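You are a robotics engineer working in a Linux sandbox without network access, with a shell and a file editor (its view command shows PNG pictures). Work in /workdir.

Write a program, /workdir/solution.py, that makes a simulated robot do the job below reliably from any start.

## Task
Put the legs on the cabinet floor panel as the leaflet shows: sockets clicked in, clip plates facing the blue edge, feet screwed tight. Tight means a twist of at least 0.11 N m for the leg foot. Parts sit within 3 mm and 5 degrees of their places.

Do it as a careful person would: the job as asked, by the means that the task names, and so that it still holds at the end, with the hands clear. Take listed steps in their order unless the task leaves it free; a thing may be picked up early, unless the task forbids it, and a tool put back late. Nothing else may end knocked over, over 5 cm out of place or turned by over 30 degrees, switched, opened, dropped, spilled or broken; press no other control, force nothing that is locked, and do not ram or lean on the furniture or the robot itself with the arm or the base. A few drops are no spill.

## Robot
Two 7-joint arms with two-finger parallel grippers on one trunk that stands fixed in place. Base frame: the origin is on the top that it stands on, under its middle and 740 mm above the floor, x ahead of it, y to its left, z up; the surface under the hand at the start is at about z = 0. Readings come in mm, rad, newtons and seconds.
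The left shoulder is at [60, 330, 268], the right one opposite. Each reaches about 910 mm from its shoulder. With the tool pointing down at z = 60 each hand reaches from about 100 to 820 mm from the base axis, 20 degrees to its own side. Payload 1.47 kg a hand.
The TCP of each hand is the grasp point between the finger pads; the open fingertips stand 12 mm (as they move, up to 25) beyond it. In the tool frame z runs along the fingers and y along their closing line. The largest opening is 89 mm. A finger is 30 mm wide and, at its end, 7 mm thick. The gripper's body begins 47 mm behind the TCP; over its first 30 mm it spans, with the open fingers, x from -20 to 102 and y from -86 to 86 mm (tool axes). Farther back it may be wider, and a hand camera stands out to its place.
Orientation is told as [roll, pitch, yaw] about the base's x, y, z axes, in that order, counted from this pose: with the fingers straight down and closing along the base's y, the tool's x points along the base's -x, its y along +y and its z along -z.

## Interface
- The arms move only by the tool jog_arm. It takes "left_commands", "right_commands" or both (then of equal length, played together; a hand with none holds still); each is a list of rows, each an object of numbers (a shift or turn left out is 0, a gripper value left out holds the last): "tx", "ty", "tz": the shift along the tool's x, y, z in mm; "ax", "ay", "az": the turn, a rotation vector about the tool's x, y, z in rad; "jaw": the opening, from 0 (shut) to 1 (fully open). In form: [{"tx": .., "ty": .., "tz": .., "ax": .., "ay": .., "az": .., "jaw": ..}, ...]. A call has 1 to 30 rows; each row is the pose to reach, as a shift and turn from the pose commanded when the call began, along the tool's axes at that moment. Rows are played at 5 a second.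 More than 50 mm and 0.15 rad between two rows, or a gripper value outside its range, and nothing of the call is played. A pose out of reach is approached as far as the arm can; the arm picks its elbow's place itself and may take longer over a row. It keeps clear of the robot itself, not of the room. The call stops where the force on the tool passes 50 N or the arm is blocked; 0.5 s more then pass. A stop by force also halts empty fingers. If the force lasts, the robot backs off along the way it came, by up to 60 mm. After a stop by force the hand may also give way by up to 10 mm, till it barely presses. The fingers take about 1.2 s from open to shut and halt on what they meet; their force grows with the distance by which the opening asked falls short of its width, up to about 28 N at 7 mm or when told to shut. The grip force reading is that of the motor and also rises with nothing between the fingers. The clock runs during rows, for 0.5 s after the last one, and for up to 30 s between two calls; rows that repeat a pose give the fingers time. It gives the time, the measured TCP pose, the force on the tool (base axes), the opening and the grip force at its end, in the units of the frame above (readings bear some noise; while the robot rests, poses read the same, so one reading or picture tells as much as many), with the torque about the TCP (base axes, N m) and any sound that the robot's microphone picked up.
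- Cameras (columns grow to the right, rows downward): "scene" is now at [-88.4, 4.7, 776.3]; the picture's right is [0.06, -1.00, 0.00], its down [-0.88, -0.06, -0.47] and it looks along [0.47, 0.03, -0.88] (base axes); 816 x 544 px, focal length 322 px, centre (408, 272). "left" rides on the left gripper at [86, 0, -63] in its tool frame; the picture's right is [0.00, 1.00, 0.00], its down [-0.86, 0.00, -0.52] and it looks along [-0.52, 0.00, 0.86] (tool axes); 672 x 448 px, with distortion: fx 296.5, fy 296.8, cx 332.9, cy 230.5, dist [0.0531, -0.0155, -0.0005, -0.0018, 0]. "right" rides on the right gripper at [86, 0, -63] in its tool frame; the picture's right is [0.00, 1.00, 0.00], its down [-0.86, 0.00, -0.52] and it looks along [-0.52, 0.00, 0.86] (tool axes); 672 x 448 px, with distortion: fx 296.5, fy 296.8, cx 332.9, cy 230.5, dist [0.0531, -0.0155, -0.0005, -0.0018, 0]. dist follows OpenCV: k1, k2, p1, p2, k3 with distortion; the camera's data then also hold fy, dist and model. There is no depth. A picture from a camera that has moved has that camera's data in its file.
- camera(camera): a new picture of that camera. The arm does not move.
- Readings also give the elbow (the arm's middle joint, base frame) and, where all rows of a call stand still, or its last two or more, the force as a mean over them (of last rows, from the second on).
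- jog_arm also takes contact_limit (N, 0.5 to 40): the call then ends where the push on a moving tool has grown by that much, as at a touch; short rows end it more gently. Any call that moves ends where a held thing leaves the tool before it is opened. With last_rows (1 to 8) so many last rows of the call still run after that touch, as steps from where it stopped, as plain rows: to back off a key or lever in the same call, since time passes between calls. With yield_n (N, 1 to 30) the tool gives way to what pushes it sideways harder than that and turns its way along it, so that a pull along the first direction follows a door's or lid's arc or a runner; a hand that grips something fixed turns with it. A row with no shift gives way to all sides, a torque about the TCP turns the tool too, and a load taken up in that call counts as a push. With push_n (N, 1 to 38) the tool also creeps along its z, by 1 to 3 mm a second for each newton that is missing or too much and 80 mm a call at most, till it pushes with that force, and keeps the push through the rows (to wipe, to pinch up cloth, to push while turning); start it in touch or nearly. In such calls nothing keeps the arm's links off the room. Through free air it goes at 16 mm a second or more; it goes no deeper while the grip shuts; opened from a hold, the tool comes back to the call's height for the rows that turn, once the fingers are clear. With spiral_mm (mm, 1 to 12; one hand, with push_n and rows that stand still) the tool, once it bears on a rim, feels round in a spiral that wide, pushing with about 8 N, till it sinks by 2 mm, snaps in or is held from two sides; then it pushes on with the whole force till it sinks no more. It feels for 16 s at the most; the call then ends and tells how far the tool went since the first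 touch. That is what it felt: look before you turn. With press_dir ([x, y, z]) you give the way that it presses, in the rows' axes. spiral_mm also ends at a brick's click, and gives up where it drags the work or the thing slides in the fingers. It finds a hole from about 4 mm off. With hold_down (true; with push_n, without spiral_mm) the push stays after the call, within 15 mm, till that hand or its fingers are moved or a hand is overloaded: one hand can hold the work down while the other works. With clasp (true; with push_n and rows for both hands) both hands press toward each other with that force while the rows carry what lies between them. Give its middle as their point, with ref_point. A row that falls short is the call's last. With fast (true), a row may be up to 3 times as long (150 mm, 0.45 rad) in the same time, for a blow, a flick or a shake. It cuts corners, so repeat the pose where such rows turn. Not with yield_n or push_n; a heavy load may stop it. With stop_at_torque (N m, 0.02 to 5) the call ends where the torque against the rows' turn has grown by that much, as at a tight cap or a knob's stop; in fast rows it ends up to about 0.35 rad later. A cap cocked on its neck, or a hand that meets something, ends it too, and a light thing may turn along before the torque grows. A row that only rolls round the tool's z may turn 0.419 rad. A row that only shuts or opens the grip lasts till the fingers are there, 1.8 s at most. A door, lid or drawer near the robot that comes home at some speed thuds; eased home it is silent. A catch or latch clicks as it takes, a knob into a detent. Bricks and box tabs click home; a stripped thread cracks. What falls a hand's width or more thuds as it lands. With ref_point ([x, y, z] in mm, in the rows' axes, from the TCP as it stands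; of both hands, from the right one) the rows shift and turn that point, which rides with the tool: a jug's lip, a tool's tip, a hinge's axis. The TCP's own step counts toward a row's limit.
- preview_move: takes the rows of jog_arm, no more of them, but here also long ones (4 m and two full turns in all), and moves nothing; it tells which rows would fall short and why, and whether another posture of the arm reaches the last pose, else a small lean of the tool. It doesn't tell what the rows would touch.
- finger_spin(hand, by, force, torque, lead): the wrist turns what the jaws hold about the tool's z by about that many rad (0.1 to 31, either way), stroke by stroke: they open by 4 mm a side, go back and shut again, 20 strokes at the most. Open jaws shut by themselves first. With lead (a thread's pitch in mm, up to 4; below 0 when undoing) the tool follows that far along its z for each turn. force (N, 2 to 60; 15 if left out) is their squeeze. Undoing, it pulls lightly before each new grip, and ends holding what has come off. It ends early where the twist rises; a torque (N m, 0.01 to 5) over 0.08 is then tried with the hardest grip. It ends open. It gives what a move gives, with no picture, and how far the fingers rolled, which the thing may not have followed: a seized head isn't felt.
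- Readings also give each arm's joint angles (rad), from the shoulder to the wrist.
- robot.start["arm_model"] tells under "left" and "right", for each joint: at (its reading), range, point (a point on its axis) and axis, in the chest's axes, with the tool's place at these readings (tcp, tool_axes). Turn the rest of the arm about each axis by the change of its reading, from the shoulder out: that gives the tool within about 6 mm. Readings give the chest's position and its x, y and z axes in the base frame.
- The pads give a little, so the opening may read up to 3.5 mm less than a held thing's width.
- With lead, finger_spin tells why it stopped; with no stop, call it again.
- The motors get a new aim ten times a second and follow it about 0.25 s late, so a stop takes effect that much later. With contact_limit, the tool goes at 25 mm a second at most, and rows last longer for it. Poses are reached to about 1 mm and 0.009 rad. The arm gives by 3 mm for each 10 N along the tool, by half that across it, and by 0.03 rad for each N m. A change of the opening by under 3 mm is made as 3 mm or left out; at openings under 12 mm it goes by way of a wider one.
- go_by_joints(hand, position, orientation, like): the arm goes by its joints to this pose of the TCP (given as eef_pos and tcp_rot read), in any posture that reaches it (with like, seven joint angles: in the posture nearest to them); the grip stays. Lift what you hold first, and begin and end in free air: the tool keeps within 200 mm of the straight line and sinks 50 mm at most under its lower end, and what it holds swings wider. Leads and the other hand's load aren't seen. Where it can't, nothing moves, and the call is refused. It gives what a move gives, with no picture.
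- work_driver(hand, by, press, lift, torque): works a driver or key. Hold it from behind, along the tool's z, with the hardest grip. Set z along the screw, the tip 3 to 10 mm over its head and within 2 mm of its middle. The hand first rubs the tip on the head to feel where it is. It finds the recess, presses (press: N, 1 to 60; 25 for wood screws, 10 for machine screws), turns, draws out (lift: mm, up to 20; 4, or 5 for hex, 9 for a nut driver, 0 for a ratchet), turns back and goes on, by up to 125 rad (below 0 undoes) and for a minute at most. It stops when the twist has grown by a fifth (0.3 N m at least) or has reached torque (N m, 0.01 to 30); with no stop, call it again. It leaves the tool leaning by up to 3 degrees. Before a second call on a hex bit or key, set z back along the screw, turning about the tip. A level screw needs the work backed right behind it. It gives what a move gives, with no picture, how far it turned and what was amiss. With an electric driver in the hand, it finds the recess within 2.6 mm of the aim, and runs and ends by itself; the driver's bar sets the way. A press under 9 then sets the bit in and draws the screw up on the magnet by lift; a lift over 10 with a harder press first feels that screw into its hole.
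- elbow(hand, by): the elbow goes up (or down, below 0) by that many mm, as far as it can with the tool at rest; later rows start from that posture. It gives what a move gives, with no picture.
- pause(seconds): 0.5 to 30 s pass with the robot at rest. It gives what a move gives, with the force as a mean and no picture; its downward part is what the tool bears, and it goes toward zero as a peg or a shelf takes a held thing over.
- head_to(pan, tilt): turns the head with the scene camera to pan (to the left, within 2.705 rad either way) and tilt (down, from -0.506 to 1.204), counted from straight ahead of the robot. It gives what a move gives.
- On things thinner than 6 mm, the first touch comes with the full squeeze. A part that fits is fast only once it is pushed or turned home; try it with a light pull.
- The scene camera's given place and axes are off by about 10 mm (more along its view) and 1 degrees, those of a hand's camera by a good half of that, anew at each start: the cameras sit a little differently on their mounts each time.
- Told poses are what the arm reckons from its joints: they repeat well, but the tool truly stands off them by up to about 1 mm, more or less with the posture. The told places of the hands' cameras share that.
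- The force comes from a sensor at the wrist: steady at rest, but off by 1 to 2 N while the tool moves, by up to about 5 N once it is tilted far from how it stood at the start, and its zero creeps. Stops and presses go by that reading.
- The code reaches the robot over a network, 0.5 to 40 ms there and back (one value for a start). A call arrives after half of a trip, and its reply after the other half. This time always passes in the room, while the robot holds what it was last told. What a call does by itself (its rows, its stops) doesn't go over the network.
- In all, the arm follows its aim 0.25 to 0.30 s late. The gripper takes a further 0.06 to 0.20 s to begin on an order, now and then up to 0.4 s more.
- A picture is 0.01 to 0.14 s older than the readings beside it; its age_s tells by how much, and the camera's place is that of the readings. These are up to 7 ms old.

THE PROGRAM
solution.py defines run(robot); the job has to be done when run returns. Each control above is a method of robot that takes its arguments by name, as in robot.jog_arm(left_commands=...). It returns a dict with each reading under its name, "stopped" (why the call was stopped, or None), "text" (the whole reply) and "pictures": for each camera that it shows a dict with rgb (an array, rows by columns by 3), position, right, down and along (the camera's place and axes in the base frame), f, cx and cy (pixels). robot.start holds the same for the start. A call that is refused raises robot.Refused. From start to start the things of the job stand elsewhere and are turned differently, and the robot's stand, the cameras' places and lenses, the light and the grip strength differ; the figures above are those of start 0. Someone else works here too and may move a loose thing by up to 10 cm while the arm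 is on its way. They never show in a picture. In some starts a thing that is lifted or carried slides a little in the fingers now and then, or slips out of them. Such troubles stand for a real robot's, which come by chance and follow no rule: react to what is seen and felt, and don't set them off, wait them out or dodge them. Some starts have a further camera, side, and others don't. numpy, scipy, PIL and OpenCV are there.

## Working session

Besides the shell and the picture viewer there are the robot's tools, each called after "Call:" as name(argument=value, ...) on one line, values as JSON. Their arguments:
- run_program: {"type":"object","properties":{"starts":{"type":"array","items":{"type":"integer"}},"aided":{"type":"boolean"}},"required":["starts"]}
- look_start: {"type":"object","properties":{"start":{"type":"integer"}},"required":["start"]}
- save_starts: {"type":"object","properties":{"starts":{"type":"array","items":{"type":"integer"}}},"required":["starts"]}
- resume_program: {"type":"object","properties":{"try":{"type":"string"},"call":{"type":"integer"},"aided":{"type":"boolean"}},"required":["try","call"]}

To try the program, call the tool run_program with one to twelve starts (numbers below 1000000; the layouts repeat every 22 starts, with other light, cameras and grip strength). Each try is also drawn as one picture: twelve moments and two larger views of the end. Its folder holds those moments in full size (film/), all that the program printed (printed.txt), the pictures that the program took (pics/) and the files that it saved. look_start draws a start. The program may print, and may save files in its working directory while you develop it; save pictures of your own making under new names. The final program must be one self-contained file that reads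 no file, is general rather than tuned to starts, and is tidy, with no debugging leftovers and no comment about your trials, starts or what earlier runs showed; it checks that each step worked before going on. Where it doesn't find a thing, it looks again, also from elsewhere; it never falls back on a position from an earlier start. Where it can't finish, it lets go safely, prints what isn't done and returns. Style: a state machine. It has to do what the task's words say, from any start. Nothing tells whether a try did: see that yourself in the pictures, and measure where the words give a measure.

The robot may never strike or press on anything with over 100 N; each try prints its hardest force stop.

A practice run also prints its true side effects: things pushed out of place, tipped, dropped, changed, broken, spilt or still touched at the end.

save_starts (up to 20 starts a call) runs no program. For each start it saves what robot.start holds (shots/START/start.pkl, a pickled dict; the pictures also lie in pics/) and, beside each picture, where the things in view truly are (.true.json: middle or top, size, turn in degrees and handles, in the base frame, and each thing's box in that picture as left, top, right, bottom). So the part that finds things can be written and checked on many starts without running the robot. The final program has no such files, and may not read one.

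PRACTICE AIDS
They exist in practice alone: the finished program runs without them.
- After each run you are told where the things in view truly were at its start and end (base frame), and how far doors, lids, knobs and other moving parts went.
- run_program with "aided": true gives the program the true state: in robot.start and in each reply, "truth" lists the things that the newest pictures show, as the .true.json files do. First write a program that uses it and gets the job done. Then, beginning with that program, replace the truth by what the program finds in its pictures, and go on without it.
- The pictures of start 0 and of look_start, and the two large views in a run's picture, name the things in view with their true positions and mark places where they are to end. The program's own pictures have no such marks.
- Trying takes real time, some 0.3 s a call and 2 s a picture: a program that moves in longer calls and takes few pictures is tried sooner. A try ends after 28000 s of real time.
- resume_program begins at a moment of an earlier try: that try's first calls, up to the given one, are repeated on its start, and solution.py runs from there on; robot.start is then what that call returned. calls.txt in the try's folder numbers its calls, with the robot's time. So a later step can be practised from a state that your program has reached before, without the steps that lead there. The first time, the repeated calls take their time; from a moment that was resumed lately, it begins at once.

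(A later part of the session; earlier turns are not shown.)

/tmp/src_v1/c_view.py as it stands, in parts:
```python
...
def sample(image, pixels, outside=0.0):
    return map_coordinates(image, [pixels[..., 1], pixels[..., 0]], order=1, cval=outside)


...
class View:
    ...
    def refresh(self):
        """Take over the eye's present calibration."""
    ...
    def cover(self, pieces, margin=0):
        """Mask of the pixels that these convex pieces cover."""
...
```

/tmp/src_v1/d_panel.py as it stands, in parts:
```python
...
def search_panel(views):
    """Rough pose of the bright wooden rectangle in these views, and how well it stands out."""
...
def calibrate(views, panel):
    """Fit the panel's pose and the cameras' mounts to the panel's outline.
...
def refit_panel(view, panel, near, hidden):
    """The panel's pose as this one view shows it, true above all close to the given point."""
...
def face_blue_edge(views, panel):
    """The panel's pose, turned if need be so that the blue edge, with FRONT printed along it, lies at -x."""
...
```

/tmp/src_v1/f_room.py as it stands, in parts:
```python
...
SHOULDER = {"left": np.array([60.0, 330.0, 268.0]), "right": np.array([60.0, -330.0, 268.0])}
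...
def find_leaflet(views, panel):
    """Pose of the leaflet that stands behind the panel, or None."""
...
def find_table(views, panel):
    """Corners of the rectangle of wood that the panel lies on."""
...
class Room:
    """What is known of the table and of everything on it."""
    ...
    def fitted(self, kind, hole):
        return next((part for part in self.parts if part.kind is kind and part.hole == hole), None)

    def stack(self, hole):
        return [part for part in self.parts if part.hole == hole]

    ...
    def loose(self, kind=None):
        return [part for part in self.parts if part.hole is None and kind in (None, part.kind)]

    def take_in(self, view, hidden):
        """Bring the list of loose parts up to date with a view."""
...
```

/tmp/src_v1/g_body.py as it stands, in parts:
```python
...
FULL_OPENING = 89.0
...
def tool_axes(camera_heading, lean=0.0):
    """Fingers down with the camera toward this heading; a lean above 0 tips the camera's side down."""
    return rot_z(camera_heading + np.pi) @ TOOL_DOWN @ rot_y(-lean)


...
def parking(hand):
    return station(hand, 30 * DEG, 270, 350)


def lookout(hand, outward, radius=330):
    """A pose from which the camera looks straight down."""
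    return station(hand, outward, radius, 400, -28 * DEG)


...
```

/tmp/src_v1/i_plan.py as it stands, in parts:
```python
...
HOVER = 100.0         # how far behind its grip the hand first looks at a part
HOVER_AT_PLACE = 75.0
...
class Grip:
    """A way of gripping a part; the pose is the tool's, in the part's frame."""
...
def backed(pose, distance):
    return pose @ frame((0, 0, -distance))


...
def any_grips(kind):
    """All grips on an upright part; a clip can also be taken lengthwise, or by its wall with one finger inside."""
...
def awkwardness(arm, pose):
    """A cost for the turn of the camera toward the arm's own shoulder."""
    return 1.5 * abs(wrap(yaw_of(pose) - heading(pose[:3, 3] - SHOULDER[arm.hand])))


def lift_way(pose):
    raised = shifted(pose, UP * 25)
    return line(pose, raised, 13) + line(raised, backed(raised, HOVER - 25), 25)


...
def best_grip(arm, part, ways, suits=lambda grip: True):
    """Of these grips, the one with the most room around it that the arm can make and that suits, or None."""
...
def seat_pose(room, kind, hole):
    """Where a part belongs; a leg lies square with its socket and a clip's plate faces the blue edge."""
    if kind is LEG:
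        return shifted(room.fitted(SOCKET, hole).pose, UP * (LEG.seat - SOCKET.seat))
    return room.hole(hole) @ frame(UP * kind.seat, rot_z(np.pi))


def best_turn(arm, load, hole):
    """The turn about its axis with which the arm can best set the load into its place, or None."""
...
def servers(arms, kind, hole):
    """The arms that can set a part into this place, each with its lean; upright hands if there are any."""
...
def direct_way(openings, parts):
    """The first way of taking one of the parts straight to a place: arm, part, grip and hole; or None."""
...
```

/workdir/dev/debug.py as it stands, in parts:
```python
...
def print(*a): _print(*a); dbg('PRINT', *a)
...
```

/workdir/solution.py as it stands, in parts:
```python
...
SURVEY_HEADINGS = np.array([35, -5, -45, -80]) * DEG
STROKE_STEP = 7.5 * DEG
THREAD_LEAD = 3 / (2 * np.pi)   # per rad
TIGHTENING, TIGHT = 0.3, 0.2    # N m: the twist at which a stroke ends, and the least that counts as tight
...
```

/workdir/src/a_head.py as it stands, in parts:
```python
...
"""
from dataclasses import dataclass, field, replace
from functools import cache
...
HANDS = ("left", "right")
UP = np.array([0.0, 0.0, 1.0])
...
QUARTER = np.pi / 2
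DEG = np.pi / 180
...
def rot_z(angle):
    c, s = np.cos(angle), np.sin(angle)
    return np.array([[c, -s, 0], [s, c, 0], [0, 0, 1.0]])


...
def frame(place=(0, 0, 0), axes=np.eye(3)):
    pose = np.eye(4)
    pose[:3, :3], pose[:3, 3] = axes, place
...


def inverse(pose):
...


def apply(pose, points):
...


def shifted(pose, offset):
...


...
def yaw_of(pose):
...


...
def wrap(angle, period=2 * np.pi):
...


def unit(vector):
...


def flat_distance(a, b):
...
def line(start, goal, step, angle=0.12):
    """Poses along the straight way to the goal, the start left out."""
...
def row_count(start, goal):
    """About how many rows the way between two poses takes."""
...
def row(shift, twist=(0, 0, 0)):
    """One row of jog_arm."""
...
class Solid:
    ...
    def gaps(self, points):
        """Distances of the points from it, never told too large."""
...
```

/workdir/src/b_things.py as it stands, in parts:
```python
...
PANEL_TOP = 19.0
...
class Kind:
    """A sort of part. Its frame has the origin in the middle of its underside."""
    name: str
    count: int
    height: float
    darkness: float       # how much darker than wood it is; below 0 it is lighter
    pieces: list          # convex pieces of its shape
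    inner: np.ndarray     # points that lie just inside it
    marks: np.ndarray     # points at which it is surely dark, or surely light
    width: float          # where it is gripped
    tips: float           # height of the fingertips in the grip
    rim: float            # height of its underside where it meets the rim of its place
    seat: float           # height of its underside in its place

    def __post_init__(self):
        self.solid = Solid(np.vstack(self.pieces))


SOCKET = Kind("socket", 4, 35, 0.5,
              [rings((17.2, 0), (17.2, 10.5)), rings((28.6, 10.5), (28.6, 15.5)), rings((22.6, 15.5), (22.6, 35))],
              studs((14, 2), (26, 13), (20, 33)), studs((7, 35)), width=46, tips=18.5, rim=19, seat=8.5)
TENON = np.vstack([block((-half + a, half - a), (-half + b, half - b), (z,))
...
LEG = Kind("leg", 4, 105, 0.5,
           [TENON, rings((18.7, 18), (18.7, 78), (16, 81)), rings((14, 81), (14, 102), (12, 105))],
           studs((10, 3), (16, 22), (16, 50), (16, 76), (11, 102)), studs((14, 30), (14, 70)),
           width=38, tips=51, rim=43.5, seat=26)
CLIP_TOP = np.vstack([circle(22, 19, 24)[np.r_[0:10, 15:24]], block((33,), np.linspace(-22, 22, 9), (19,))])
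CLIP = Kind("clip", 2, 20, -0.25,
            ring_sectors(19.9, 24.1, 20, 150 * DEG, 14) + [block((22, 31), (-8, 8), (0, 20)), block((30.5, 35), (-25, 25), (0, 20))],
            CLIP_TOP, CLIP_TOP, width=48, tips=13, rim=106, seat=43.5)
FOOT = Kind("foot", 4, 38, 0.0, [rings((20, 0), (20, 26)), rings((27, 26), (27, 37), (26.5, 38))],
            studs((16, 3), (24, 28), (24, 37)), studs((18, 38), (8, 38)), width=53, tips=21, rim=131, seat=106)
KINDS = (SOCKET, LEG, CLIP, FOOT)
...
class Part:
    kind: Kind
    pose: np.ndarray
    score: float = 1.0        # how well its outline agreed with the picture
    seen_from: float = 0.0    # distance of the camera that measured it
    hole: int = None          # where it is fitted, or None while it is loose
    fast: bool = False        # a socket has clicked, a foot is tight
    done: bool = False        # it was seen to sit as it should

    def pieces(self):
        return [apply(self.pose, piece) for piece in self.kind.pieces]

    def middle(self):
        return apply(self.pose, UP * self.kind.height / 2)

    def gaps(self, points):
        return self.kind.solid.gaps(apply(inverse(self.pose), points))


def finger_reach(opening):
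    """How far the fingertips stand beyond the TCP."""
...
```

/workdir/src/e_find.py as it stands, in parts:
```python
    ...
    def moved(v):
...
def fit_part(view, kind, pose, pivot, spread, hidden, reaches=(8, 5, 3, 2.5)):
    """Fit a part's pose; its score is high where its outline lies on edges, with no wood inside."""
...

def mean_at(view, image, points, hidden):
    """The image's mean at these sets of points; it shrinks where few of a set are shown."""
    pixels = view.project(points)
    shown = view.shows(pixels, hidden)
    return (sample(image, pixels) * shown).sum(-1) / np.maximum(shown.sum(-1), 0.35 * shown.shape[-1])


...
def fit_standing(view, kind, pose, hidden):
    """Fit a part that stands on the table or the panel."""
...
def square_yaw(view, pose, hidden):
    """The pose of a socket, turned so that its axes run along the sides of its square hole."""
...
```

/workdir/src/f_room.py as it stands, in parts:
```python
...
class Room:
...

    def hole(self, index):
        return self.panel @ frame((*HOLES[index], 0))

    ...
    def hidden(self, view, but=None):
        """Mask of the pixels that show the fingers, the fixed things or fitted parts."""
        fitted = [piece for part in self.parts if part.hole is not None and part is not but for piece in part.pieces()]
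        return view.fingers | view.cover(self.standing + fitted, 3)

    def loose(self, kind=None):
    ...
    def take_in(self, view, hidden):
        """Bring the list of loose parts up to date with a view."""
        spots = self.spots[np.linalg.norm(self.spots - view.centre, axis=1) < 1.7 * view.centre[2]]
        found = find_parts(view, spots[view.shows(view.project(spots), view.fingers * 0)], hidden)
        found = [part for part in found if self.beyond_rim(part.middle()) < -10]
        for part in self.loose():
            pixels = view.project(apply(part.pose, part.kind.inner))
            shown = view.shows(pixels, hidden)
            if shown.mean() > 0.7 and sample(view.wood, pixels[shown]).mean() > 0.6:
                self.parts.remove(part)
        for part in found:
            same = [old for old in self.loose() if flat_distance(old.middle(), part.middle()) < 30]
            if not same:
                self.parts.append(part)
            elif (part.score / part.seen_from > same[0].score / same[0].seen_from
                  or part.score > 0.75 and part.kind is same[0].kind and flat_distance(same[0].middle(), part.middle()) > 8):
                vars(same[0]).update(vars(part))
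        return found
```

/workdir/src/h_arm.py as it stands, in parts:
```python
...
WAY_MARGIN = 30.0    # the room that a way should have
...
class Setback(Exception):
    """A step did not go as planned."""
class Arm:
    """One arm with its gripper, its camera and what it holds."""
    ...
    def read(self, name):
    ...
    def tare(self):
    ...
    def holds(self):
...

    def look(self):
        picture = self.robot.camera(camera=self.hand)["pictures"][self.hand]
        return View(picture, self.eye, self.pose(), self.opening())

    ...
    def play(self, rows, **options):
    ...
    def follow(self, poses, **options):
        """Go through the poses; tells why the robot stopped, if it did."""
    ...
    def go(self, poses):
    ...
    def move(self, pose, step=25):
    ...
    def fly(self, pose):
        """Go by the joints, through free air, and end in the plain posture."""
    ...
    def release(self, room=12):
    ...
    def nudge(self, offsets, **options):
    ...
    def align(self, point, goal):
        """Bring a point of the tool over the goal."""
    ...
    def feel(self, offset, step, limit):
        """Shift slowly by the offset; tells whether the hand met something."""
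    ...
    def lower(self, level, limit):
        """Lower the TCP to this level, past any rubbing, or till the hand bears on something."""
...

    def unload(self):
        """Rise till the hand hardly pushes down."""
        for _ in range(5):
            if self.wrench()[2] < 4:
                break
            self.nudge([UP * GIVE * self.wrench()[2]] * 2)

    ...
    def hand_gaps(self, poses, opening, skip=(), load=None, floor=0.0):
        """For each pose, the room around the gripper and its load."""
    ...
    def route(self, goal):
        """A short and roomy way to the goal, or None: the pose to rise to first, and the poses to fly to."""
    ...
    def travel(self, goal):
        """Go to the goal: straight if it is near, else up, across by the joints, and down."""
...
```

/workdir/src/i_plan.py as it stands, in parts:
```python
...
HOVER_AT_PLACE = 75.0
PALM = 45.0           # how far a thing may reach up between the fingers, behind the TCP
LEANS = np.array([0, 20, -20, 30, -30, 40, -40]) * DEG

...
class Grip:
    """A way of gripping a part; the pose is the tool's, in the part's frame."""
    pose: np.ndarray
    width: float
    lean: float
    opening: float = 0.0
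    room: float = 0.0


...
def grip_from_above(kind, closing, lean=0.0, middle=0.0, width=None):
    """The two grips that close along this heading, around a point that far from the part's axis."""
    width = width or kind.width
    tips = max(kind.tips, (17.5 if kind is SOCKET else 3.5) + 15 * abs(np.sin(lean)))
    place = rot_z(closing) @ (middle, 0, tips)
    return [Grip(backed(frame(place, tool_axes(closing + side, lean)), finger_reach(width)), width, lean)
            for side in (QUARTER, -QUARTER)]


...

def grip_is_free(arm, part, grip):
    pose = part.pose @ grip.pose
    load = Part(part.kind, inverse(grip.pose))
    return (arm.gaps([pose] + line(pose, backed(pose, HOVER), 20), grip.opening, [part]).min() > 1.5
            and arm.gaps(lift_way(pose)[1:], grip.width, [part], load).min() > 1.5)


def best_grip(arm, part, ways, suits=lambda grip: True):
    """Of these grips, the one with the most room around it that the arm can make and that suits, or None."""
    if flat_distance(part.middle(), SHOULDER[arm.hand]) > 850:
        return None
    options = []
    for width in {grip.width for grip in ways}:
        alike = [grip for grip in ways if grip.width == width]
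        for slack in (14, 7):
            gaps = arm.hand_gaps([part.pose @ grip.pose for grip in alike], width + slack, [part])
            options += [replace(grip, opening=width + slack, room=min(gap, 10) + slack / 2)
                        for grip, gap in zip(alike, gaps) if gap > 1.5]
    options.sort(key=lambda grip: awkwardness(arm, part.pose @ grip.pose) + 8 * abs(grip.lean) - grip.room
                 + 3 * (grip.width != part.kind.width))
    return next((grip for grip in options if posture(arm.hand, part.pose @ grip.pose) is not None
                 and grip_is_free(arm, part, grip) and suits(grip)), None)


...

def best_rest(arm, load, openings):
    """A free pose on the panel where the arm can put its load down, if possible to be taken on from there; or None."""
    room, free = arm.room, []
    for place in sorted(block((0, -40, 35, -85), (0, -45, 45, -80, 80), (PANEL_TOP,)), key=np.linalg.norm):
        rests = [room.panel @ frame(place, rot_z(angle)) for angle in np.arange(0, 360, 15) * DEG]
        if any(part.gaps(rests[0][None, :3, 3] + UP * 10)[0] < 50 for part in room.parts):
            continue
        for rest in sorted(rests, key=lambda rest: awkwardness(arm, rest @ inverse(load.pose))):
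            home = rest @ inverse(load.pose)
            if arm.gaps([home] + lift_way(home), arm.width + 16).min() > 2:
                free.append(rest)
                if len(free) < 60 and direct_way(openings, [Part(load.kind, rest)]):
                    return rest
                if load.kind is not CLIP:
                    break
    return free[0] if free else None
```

```bash
cd /workdir && python3 - <<'EOF'
p='/workdir/src/f_room.py'; s=open(p).read()
s=s.replace('''    def hole(self, index):''','''    def canopy(self):
        """The height to keep above on the way, as a loose thing may have been moved."""
        return (LEG.height if self.loose(LEG) else FOOT.height + PANEL_TOP) - 10

    def hole(self, index):''')
s=s.replace('''        fitted = [piece for part in self.parts if part.hole is not None and part is not but for piece in part.pieces()]
        return view.fingers | view.cover(self.standing + fitted, 3)
''','''        pieces = list(self.standing)
        for part in (part for part in self.parts if part.hole is not None and part is not but):
            # A clip is hidden only by what stands above it.
            level = CLIP.seat + CLIP.height if but and but.kind is CLIP and but.hole == part.hole else 0
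            pieces += [np.maximum(piece, (-np.inf, -np.inf, level)) for piece in part.pieces()
                       if piece[:, 2].max() > level]
        return view.fingers | view.cover(pieces, 3)
''')
s=s.replace('''        spots = self.spots[np.linalg.norm(self.spots - view.centre, axis=1) < 1.7 * view.centre[2]]
''','''        sight = 1.7 * view.centre[2]
        spots = self.spots[np.linalg.norm(self.spots - view.centre, axis=1) < sight]
''')
s=s.replace('''            if shown.mean() > 0.7 and sample(view.wood, pixels[shown]).mean() > 0.6:
''','''            near = np.linalg.norm(part.middle() - view.centre) < sight
            if near and shown.mean() > 0.7 and sample(view.wood, pixels[shown]).mean() > 0.6:
''')
open(p,'w').write(s)

p='/workdir/src/i_plan.py'; s=open(p).read()
s=s.replace('''    lean: float
    opening''','''    lean: float
    drawback: float = 0.0
    opening''')
s=s.replace('''    return [Grip(backed(frame(place, tool_axes(closing + side, lean)), finger_reach(width)), width, lean)
''','''    drawback = 8 * abs(lean) + 3 * (width != kind.width) + (15 * abs(np.cos(closing)) if width == CLIP.width else 0)
    return [Grip(backed(frame(place, tool_axes(closing + side, lean)), finger_reach(width)), width, lean, drawback)
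''')
s=s.replace('''awkwardness(arm, part.pose @ grip.pose) + 8 * abs(grip.lean) - grip.room
                 + 3 * (grip.width != part.kind.width))''','''awkwardness(arm, part.pose @ grip.pose) + grip.drawback - grip.room)''')
s=s.replace('''def best_rest(''','''def plate_grip(arm, clip, seat):
    """The tool's pose, in a fitted clip's frame, for turning it into its seat by the ends of its plate; or None."""
    for lean in np.array([0, 10, 20, 30, 40]) * DEG:
        for side in (1, -1):
            tips = (42 - 15 * lean, 0, 6 + 15 * np.sin(lean))
            grip = backed(frame(tips, tool_axes(QUARTER * (1 - side), side * lean)), finger_reach(PLATE_WIDTH))
            stops = [backed(clip @ grip, HOVER), clip @ grip, seat @ grip, backed(seat @ grip, HOVER)]
            way = [pose for start, goal in zip(stops, stops[1:]) for pose in line(start, goal, 20)]
            if arm.gaps(way, PLATE_WIDTH + 14, [part for part in arm.room.parts if part.kind is CLIP]).min() > 1:
                return grip
    return None


def best_rest(''')
s=s.replace('''PALM = 45.0           # how far a thing may reach up between the fingers, behind the TCP
''','''PLATE_WIDTH = 50.0
''')
open(p,'w').write(s)
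EOF
cat > src/j_job.py <<'EOF'
# ------------------------------------------------------------------------------------- the job

SURVEY_HEADINGS = np.array([35, -5, -45, -80]) * DEG
STROKE_STEP = 7.5 * DEG
THREAD_LEAD = 3 / (2 * np.pi)    # per rad
STROKE_TWIST, TIGHT = 0.3, 0.22  # N m: the twist at which a stroke ends, and the least that counts as tight
SEATED = 2.5                     # how far above its place a part may seem to be
LIMITS = {"setback": 40, "survey": 3, "search": 8, "relay": 30, "aim": 3, "trim": 3, "regrip": 3}


class Job:
    """The state machine: each state does its step and returns the next state."""

    def __init__(self, robot):
        readings = dict(robot.start)
        self.arms = [Arm(robot, hand, readings) for hand in HANDS]
        self.counts = Counter()
        self.views = []       # the pictures that the room is mapped from
        self.room = None
        self.openings = []    # hole, arm and lean for the places that are due next
        self.arm = None       # the arm at work
        self.part = None      # the part that it works on
        self.grip = None
        self.hole = None      # where the part goes; None if it is only put down on the panel
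        self.seat = None      # the part's place, as the last picture showed it
        self.home = None      # the tool's pose when it holds the part in that place
        self.seen = None      # the part's pose, as the last picture showed it

    def run(self):
        state = self.survey
        while state:
            try:
                state = state()
            except Setback as setback:
                print("Setback:", setback)
                state = self.recover if self.allows("setback") else self.finish
        steps = [f"{kind.name} {hole + 1}" for kind, hole in self.open_steps()]
        print("Not done: " + ", ".join(steps) if steps else "All parts are fitted.")

    # Bookkeeping

    def allows(self, what):
        self.counts[what] += 1
        return self.counts[what] <= LIMITS[what]

    def open_steps(self):
        done = [(part.kind, part.hole) for part in self.room.parts if part.done] if self.room else []
        return [(kind, hole) for kind in KINDS for hole in range(kind.count) if (kind, hole) not in done]

    def note_fitted(self):
        """List the part as being in its place, to be checked there."""
        self.part = Part(self.part.kind, seat_pose(self.room, self.part.kind, self.hole), hole=self.hole)
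        self.room.parts.append(self.part)

    # Shared moves

    def park(self, arm):
        if row_count(arm.pose(), parking(arm.hand)) > 0.5:
            arm.grip(FULL_OPENING)
            arm.travel(parking(arm.hand))

    def take_over(self, arm):
        for other in self.arms:
            if other is not arm:
                self.park(other)
        self.arm = arm

    def sweep(self, round_number):
        """Pictures of the whole table, in each round from other places."""
        views = []
        for arm in self.arms:
            for outward in SURVEY_HEADINGS + (0, 15, -15)[round_number % 3] * DEG:
                arm.fly(lookout(arm.hand, outward, 330 + 60 * (round_number % 2)))
                views.append(arm.look())
            arm.fly(parking(arm.hand))
            views.append(arm.look())
        return views

    def close_on(self, pose, distance, width):
        """From that far behind the pose, feel the way to it and close the fingers."""
        arm, above = self.arm, backed(pose, distance)
        arm.move(above)
        arm.align(np.zeros(3), above[:3, 3])
        arm.tare()
        if arm.feel(pose[:3, 2] * (pose[2, 3] - arm.pose()[2, 3]) / pose[2, 2], 4, 6):
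            raise Setback(f"the fingers met something on their way to the {self.part.kind.name}")
        arm.grip(0)
        if not width - 5 < arm.opening() < width + 3:
            raise Setback(f"the fingers did not close on the {self.part.kind.name}")

    def take_load(self, pose):
        """The part, at this pose, is now in the fingers."""
        self.room.parts.remove(self.part)
        self.arm.load = Part(self.part.kind, inverse(self.arm.pose()) @ pose)
        self.arm.width = self.arm.opening()

    # Measuring

    def hidden(self, view, but=None):
        mask = self.room.hidden(view, but)
        if self.arm.load:
            mask |= view.cover([apply(view.tool, piece) for piece in self.arm.load.pieces()], 5)
        return mask

    def look_around(self):
        view = self.arm.look()
        self.room.take_in(view, self.hidden(view))
        return view

    def measure_load(self, view):
        """Find how the part lies in the fingers now."""
        load, tool = self.arm.load, view.tool
        kind, pose = load.kind, tool @ load.pose
        pivot = frame(apply(tool, (0, 0, 14)), tool[:3, :3])
        twist = {LEG: 0.3, CLIP: 0.05}.get(kind, 0)
        starts = [pose @ frame(axes=rot_z(angle * DEG)) for angle in ((0, 18, 36, 54, 72) if kind is LEG else (0,))]
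        fit = best_fit(fit_part(view, kind, start, pivot, (0.5, 0.2, 0.4, 0, 0.004, twist), view.fingers, (6, 4, 2.5, 2.5))
                       for start in starts)
        slid = fit_part(view, kind, fit.pose, pivot, (3, 0.3, 4, 0, 0.08, twist), view.fingers, (24, 16, 8, 4, 2.5))
        if slid.score > fit.score + 0.15:
            fit = slid
        load.pose = inverse(tool) @ fit.pose

    def measure_place(self, view):
        """The motion that takes the hole from where it is mapped to where this view shows it."""
        near = self.room.hole(self.hole)[:3, 3] + UP * PANEL_TOP
        return refit_panel(view, self.room.panel, near, self.hidden(view)) @ inverse(self.room.panel)

    def measure_fitted(self, view, motion, part):
        """Fit a part that is in its place, or has stuck on the way there."""
        kind, hidden = part.kind, self.hidden(view, part)
        spread = (0.8, 0.8, 2, 0.01, 0.01, 0.2) if kind is CLIP else (0.4, 0.4, 3, 0.01, 0.01, 0)
        fits = []
        for height in np.arange(0, kind.rim - kind.seat + 1, 8):
            for yaw in np.array([0, 15, -15, 30, -30] if kind is CLIP else [0]) * DEG:
                pose = motion @ part.pose @ frame(UP * height, rot_z(yaw))
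                fits.append(fit_part(view, kind, pose, pose, spread, hidden))
            if best_fit(fits).score > 0.5:
                break
        fit = best_fit(fits)
        if kind is SOCKET:
            fit.pose = square_yaw(view, fit.pose, hidden)
        return fit

    # States: finding things

    def survey(self):
        """Find the panel, calibrate the cameras on it and list the parts."""
        if not self.allows("survey"):
            return self.finish
        for arm in self.arms:
            arm.move(shifted(arm.pose(), UP * max(0, 350 - arm.pose()[2, 3])))
            arm.fly(parking(arm.hand))
        self.views = self.sweep(self.counts["survey"] - 1)
        high = [view for view in self.views if view.axes[2, 2] < -0.95]
        panel, contrast = search_panel(high)
        panel, agreement = calibrate(high, panel)
        if contrast < 0.3 or agreement < 0.6:
            raise Setback("the panel was not found")
        self.map_room(face_blue_edge(high, panel))
        return self.calibrate_closely

    def map_room(self, panel):
        for view in self.views:
            view.refresh()
        self.room = Room(panel, find_leaflet(self.views, panel), find_table(self.views, panel))
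        for view in self.views:
            self.room.take_in(view, self.room.hidden(view))
        for arm in self.arms:
            arm.room = self.room

    def calibrate_closely(self):
        """Look at the panel from near by and from all sides, for an exact calibration."""
        for arm in self.arms:
            self.take_over(arm)
            for angle, back in ((0, 40), (90, 60), (135, 20), (-90, 60), (-135, 20)):
                pose = self.room.panel @ frame(axes=rot_z(angle * DEG)) @ frame((-back, 0, 200), tool_axes(0))
                if arm.gaps([pose], FULL_OPENING)[0] > WAY_MARGIN and arm.route(pose):
                    arm.travel(pose)
                    self.views.append(arm.look())
        self.map_room(calibrate(self.views, self.room.panel)[0])
        self.views = []
        return self.choose

    def search(self):
        """Look over the whole table again."""
        if not self.allows("search"):
            return self.finish
        for arm in self.arms:
            arm.barred = []
            self.park(arm)
        for view in self.sweep(self.counts["search"]):
            self.room.take_in(view, self.room.hidden(view))
        return self.choose

    def choose(self):
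        """Settle on the next part, the hand that takes it and the place where it goes."""
        steps = self.open_steps()
        if not steps:
            return self.finish
        kind = steps[0][0]
        parts = sorted(self.room.loose(kind), key=lambda part: (part.pose[2, 3] < 10, -part.score))
        able = {hole: servers(self.arms, kind, hole) for other, hole in steps if other is kind}
        self.openings = sorted(((hole, arm, lean) for hole in able for arm, lean in able[hole]),
                               key=lambda option: (len(able[option[0]]), option[1] is not self.arm,
                                                   option[1].distance(self.room.hole(option[0]))))
        way = direct_way(self.openings, parts) or self.openings and relay_way(self.arms, parts[::-1])
        if not way or way[3] is None and not self.allows("relay"):
            return self.search
        arm, self.part, self.grip, self.hole = way
        self.home = None
        for what in ("aim", "trim", "regrip"):
            self.counts[what] = 0
        self.take_over(arm)
        return self.pick

    # States: carrying

    def pick(self):
        """Look at the part from above and once more just before the fingers pass it, then lift it."""
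        arm, part, grip = self.arm, self.part, self.grip
        arm.grip(grip.opening)
        arm.travel(backed(part.pose @ grip.pose, HOVER))
        clear = clearing_distance(part, grip)
        for close in (False, True):
            expected = part.pose
            view = arm.look() if close else self.look_around()
            listed = part in self.room.parts and part.kind is grip.kind
            fit = fit_standing(view, part.kind, part.pose, self.hidden(view))
            if listed and fit.score < 0.35:
                self.room.parts.remove(part)
            elif listed:
                part.pose = fit.pose if part.kind is CLIP else frame(fit.pose[:3, 3], expected[:3, :3])
            if not listed or fit.score < 0.35 or not grip_is_free(arm, part, grip):
                arm.move(backed(expected @ grip.pose, HOVER))
                if close:
                    self.look_around()
                return self.choose
            if not close:
                arm.move(backed(part.pose @ grip.pose, clear))
        self.close_on(part.pose @ grip.pose, clear, grip.width)
        self.take_load(part.pose)
        arm.load.pose[1, 3] = inverse(grip.pose)[1, 3]
        arm.go(lift_way(arm.pose()))
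        self.measure_load(arm.look())
        return self.put_down if self.hole is None else self.aim

    def put_down(self):
        """Stand the part on the panel, where either hand can take it from straight above."""
        arm = self.arm
        self.hole = self.home = None
        rest = best_rest(arm, arm.load, self.openings)
        if rest is None:
            raise Setback("there is no free spot on the panel")
        arm.travel(lift_way(rest @ inverse(arm.load.pose))[-1])
        self.measure_load(arm.look())
        home = rest @ inverse(arm.load.pose)
        arm.go(lift_way(home)[::-1][:-1])
        arm.tare()
        arm.feel(-UP * 18, 4, 4)
        arm.feel(-UP * 14, 1, 2.5)
        self.room.parts.append(Part(arm.load.kind, rest, seen_from=1000))
        arm.release()
        arm.move(backed(arm.pose(), HOVER))
        return self.choose

    def aim(self):
        """Carry the part over its place and measure both in one picture."""
        arm, room, kind = self.arm, self.room, self.arm.load.kind
        self.home = None
        angle = best_turn(arm, arm.load, self.hole)
        if angle is None or not self.allows("aim"):
            return self.put_down
        seat = seat_pose(room, kind, self.hole) @ frame(axes=rot_z(angle))
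        arm.travel(shifted(seat, UP * (kind.rim - kind.seat + HOVER_AT_PLACE)) @ inverse(arm.load.pose))
        view = arm.look()
        self.measure_load(view)
        motion = self.measure_place(view)
        seat, held = motion @ seat, arm.pose() @ arm.load.pose
        if kind is LEG:
            socket = self.measure_fitted(view, motion, room.fitted(SOCKET, self.hole)).pose
            seat = frame((*socket[:2, 3], seat[2, 3]), rot_z(yaw_of(held) + wrap(yaw_of(socket) - yaw_of(held), QUARTER)))
        elif kind is not CLIP:
            seat = frame(seat[:3, 3], rot_z(yaw_of(held)))
        self.seat, self.home = seat, seat @ inverse(arm.load.pose)
        return self.insert

    # States: fitting

    def insert(self):
        """Lower the part by feel; where it meets the rim, the torque tells which way to shift it."""
        arm, kind, held = self.arm, self.arm.load.kind, self.arm.load.pose
        rise = UP * (kind.rim - kind.seat + 4)
        lowest = lowest_level(arm, self.home, self.hole)
        if kind is CLIP:
            arm.move(shifted(self.home, rise + UP * 28))
            arm.feel(-UP * 28, 3, 3)
        else:
            arm.move(shifted(self.home, rise))
        for _ in range(4):
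            arm.align(held[:3, 3], self.seat[:3, 3])
            arm.tare()
            arm.lower(lowest, 4 if kind in (SOCKET, FOOT) else 8 if kind is LEG else 2.5)
            if arm.pose()[2, 3] < max(lowest + 2.5, self.home[2, 3] + kind.slack):
                return {SOCKET: self.click, FOOT: self.start_thread}.get(kind, self.let_go)
            force, torque = arm.wrench()[:3], 1000 * arm.wrench()[3:]
            torque -= np.cross(arm.pose()[:3, :3] @ held[:3, 3], force)
            toward_contact = unit(np.cross(UP, torque))
            self.seat = shifted(self.seat, toward_contact if kind in (CLIP, FOOT) else -toward_contact)
            arm.nudge([UP * (self.home[2, 3] + rise[2] + 2 - arm.pose()[2, 3]) * share for share in (0.5, 1)])
            if kind is LEG and abs(torque[2]) > 20:
                self.seat = self.seat @ frame(axes=rot_z(2.5 * DEG * np.sign(torque[2])))
                arm.move(shifted(self.seat, rise) @ inverse(held))
        raise Setback(f"the {kind.name} did not go in")

    def click(self):
        """Push the socket home, giving way sideways between the pushes."""
        arm = self.arm
        for push in (25, 38, 38, 38):
            if "snap" not in arm.sounds:
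                arm.nudge([0.1 * arm.wrench()[:3] * (1, 1, 0)])
                arm.play([row((0, 0, 0))] * 8, push_n=push, press_dir=(-UP @ arm.pose()[:3, :3]).tolist())
        if "snap" not in arm.sounds:
            arm.nudge([-UP, -2 * UP, -2 * UP])
        if "snap" not in arm.sounds:
            raise Setback("the socket did not click")
        return self.let_go

    def let_go(self):
        """Leave the part in its place."""
        arm = self.arm
        arm.unload()
        self.note_fitted()
        self.part.fast = "snap" in arm.sounds
        arm.release(10)
        arm.move(shifted(arm.pose(), UP * 90))
        return self.check

    def start_thread(self):
        """Leave the foot resting on its thread."""
        arm = self.arm
        arm.unload()
        self.note_fitted()
        self.seen = shifted(self.seat, UP * (arm.pose()[2, 3] - self.home[2, 3]))
        arm.release()
        return self.screw

    def screw(self):
        """Turn the foot down its thread, stroke by stroke, till it is tight."""
        arm, foot = self.arm, self.part
        axis, opening, held = self.seat[:3, 3], FOOT.width + 12, inverse(self.home) @ self.seat
        height = self.seen[2, 3] - axis[2]

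        def turned(angle, rise):
            return frame(axis + UP * max(rise, 0), rot_z(angle)) @ frame(-axis) @ self.home

        first, last = stroke_range(arm, turned, opening, self.hole)
        stroke, angle = np.arange(first, last - 0.01, -STROKE_STEP), 0.0
        arm.move(turned(angle, height))
        for _ in range(int(12 * np.pi / max(first - last, 0.5))):
            arm.go([turned(step, height) for step in np.arange(angle, first + 0.01, STROKE_STEP)])
            arm.align(held[:3, 3], axis)
            arm.tare()
            arm.grip(0)
            if arm.opening() < FOOT.width - 5:
                raise Setback("the fingers did not close on the foot")
            poses = [turned(step, height - (first - step) * THREAD_LEAD) for step in stroke]
            foot.fast = bool(arm.follow(poses, stop_at_torque=STROKE_TWIST)) and arm.twist(held[:3, 3], TIGHT)
            angle = stroke[np.argmin([row_count(arm.pose(), pose) for pose in poses])]
            height -= (first - angle) * THREAD_LEAD
            arm.grip(opening)
            if foot.fast:
                break
        arm.move(shifted(arm.pose(), UP * 90))
        return self.check

    def trim(self):
        """Turn a clip to the blue edge by the ends of its plate."""
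        for arm in sorted(self.arms, key=lambda arm: arm is not self.arm):
            grip = plate_grip(arm, self.seen, self.seat)
            if grip is not None:
                self.take_over(arm)
                arm.grip(PLATE_WIDTH + 14)
                arm.travel(backed(self.seen @ grip, HOVER))
                self.close_on(self.seen @ grip, 28, PLATE_WIDTH)
                arm.follow(line(arm.pose(), self.seat @ grip, 2, 0.03) + [self.seat @ grip])
                arm.release()
                arm.move(backed(self.seat @ grip, HOVER))
                break
        return self.check

    def regrip(self):
        """Take hold again of a part that has not gone home."""
        arm, kind = self.arm, self.part.kind
        pose = shifted(self.home, UP * (self.seen[2, 3] - self.seat[2, 3]))
        arm.grip(kind.width + 12)
        arm.travel(shifted(pose, UP * 70))
        if kind is FOOT:
            return self.screw
        self.close_on(pose, 60, kind.width)
        self.take_load(self.seen)
        arm.move(shifted(arm.pose(), UP * (kind.rim - kind.seat + 40)), 10)
        self.counts["aim"] = 0
        return self.aim

    def check(self):
        """See whether the part sits in its place."""
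        part, view = self.part, self.arm.look()
        motion = self.measure_place(view)
        fit = self.measure_fitted(view, motion, part)
        self.seen, seat = fit.pose, motion @ part.pose
        if fit.score < 0.35:
            self.room.parts.remove(part)
            self.home = None
            raise Setback(f"the {part.kind.name} is not in its place")
        if self.seen[2, 3] > seat[2, 3] + SEATED or part.kind in (SOCKET, FOOT) and not part.fast:
            return self.regrip if self.allows("regrip") else self.finish
        if part.kind is CLIP and abs(yaw_of(inverse(seat) @ self.seen)) > (2 + 0.8 * self.counts["trim"]) * DEG:
            self.seat = seat
            return self.trim if self.allows("trim") else self.finish
        if part.kind is SOCKET:
            part.pose = frame(part.pose[:3, 3], rot_z(yaw_of(self.seen)))
        part.done, self.home = True, None
        return self.choose

    # States: setbacks and the end

    def recover(self):
        """Get the hand clear and find out how things stand."""
        arm = self.arm
        if arm is None:
            return self.survey
        if not arm.holds():
            arm.load = None
        arm.unload()
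        if not arm.load and arm.opening() > 5:
            arm.release()
        arm.follow(line(arm.pose(), shifted(arm.pose(), UP * np.clip(240 - arm.pose()[2, 3], 0, 90)), 15))
        if self.views:
            return self.calibrate_closely
        if arm.load:
            return self.put_down if self.hole is None else self.aim
        arm.grip(FULL_OPENING)
        if self.home is None:
            self.look_around()
            return self.choose
        if self.part not in self.room.parts:
            self.note_fitted()
        if self.part.kind is not CLIP:
            arm.travel(shifted(self.home, UP * 90))
        return self.check

    def finish(self):
        """Set down whatever is still held and take the hands away."""
        for arm in self.arms:
            with suppress(Setback):
                if arm.holds():
                    arm.tare()
                    arm.lower(20, 3)
                    arm.release()
                    arm.move(backed(arm.pose(), HOVER))
            arm.load, arm.barred = None, []
            with suppress(Setback):
                if self.room:
                    self.park(arm)


def run(robot):
    Job(robot).run()
EOF
python3 - <<'EOF'
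p='/workdir/src/a_head.py'; s=open(p).read()
s=s.replace('from dataclasses','from collections import Counter\nfrom contextlib import suppress\nfrom dataclasses')
open(p,'w').write(s)
p='/workdir/src/b_things.py'; s=open(p).read()
s=s.replace('''    seat: float           # height of its underside in its place
''','''    seat: float           # height of its underside in its place
    slack: float          # how far above that it may stop when it is lowered
''')
s=s.replace('seat=8.5)','seat=8.5, slack=5)').replace('seat=26)','seat=26, slack=3)').replace('seat=43.5)','seat=43.5, slack=3)').replace('seat=106)','seat=106, slack=14)')
open(p,'w').write(s)
p='/workdir/src/e_find.py'; s=open(p).read()
s=s.replace('''def mean_at(''','''def best_fit(fits):
    return max(fits, key=lambda part: part.score)


def mean_at(''')
open(p,'w').write(s)
p='/workdir/src/h_arm.py'; s=open(p).read()
s=s.replace('''    def look(self):''','''    def distance(self, pose):
        return flat_distance(pose[:3, 3], SHOULDER[self.hand])

    def look(self):''')
s=s.replace('''    def unload(self):''','''    def twist(self, point, torque):
        """Turn clockwise about the upright through a point of the tool; tells whether this torque builds up."""
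        axes = self.pose()[:3, :3]
        for _ in range(14):
            wrench = self.wrench()
            if wrench[5] - np.cross(axes @ point / 1000, wrench[:3])[2] > torque:
                return True
            self.play([row((0, 0, 0), -0.5 * DEG * UP @ axes)] * 2, ref_point=point.tolist())
        return False

    def unload(self):''')
open(p,'w').write(s)
p='/workdir/src/i_plan.py'; s=open(p).read()
s=s.replace('''    pose: np.ndarray
    width: float''','''    kind: Kind
    pose: np.ndarray
    width: float''')
s=s.replace('''    return [Grip(backed(frame(place, tool_axes(closing + side, lean)), finger_reach(width)), width, lean, drawback)
            for side in (QUARTER, -QUARTER)]''','''    poses = [backed(frame(place, tool_axes(closing + side, lean)), finger_reach(width)) for side in (QUARTER, -QUARTER)]
    return [Grip(kind, pose, width, lean, drawback) for pose in poses]''')
s=s.replace('''def grip_is_free(''','''def clearing_distance(part, grip):
    """How far behind the grip the open fingertips are still above the part."""
    tips = apply(part.pose @ grip.pose, (0, 0, finger_reach(grip.opening)))[2]
    top = np.vstack(part.pieces())[:, 2].max()
    return (top + 10 - tips) / np.cos(grip.lean) + 15 * abs(np.tan(grip.lean))


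def grip_is_free(''')
s=s.replace("    if flat_distance(part.middle(), SHOULDER[arm.hand]) > 850:","    if arm.distance(part.pose) > 850:")
s=s.replace('''def plate_grip(''','''def relay_way(arms, parts):
    """The first way of taking one of the parts at all, to put it down where it is easier to take; or None."""
    for part in parts:
        for arm in sorted(arms, key=lambda arm: arm.distance(part.pose)):
            grip = best_grip(arm, part, any_grips(part.kind))
            if grip:
                return arm, part, grip, None
    return None


def lowest_level(arm, home, hole):
    """How low the TCP may go in setting the load into its place; with a clip, the leg may meet the palm first."""
    poses = [shifted(home, UP * rise) for rise in range(-2, 30)]
    free = arm.hand_gaps(poses, arm.opening()) > 0.5 if arm.load.kind is CLIP else [True]
    return poses[np.argmax(free)][2, 3]


def stroke_range(arm, turned, opening, hole):
    """The angles between which the hand can turn about a leg; turned(angle, rise) gives its pose."""
    def limit(step):
        angle = 0.0
        while abs(angle) < 150 * DEG and arm.gaps([turned(angle + step, rise) for rise in (0, 10)], opening,
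                                                  arm.room.stack(hole)).min() > 4:
            angle += step
        return angle

    first, last = limit(STROKE_STEP), limit(-STROKE_STEP)
    first = min(first, max(90 * DEG, last + 180 * DEG))
    return first, max(last, first - 180 * DEG)


def plate_grip(''')
s=s.replace("PLATE_WIDTH = 50.0\n","PLATE_WIDTH = 50.0\nSTROKE_STEP = 7.5 * DEG\n").replace("def lowest_level(arm, home, hole):","def lowest_level(arm, home):")
open(p,'w').write(s)
p='/workdir/src/j_job.py'; s=open(p).read()
s=s.replace("STROKE_STEP = 7.5 * DEG\n","").replace("lowest_level(arm, self.home, self.hole)","lowest_level(arm, self.home)")
open(p,'w').write(s)
EOF
./build.sh
```

```text
1825 solution.py
```

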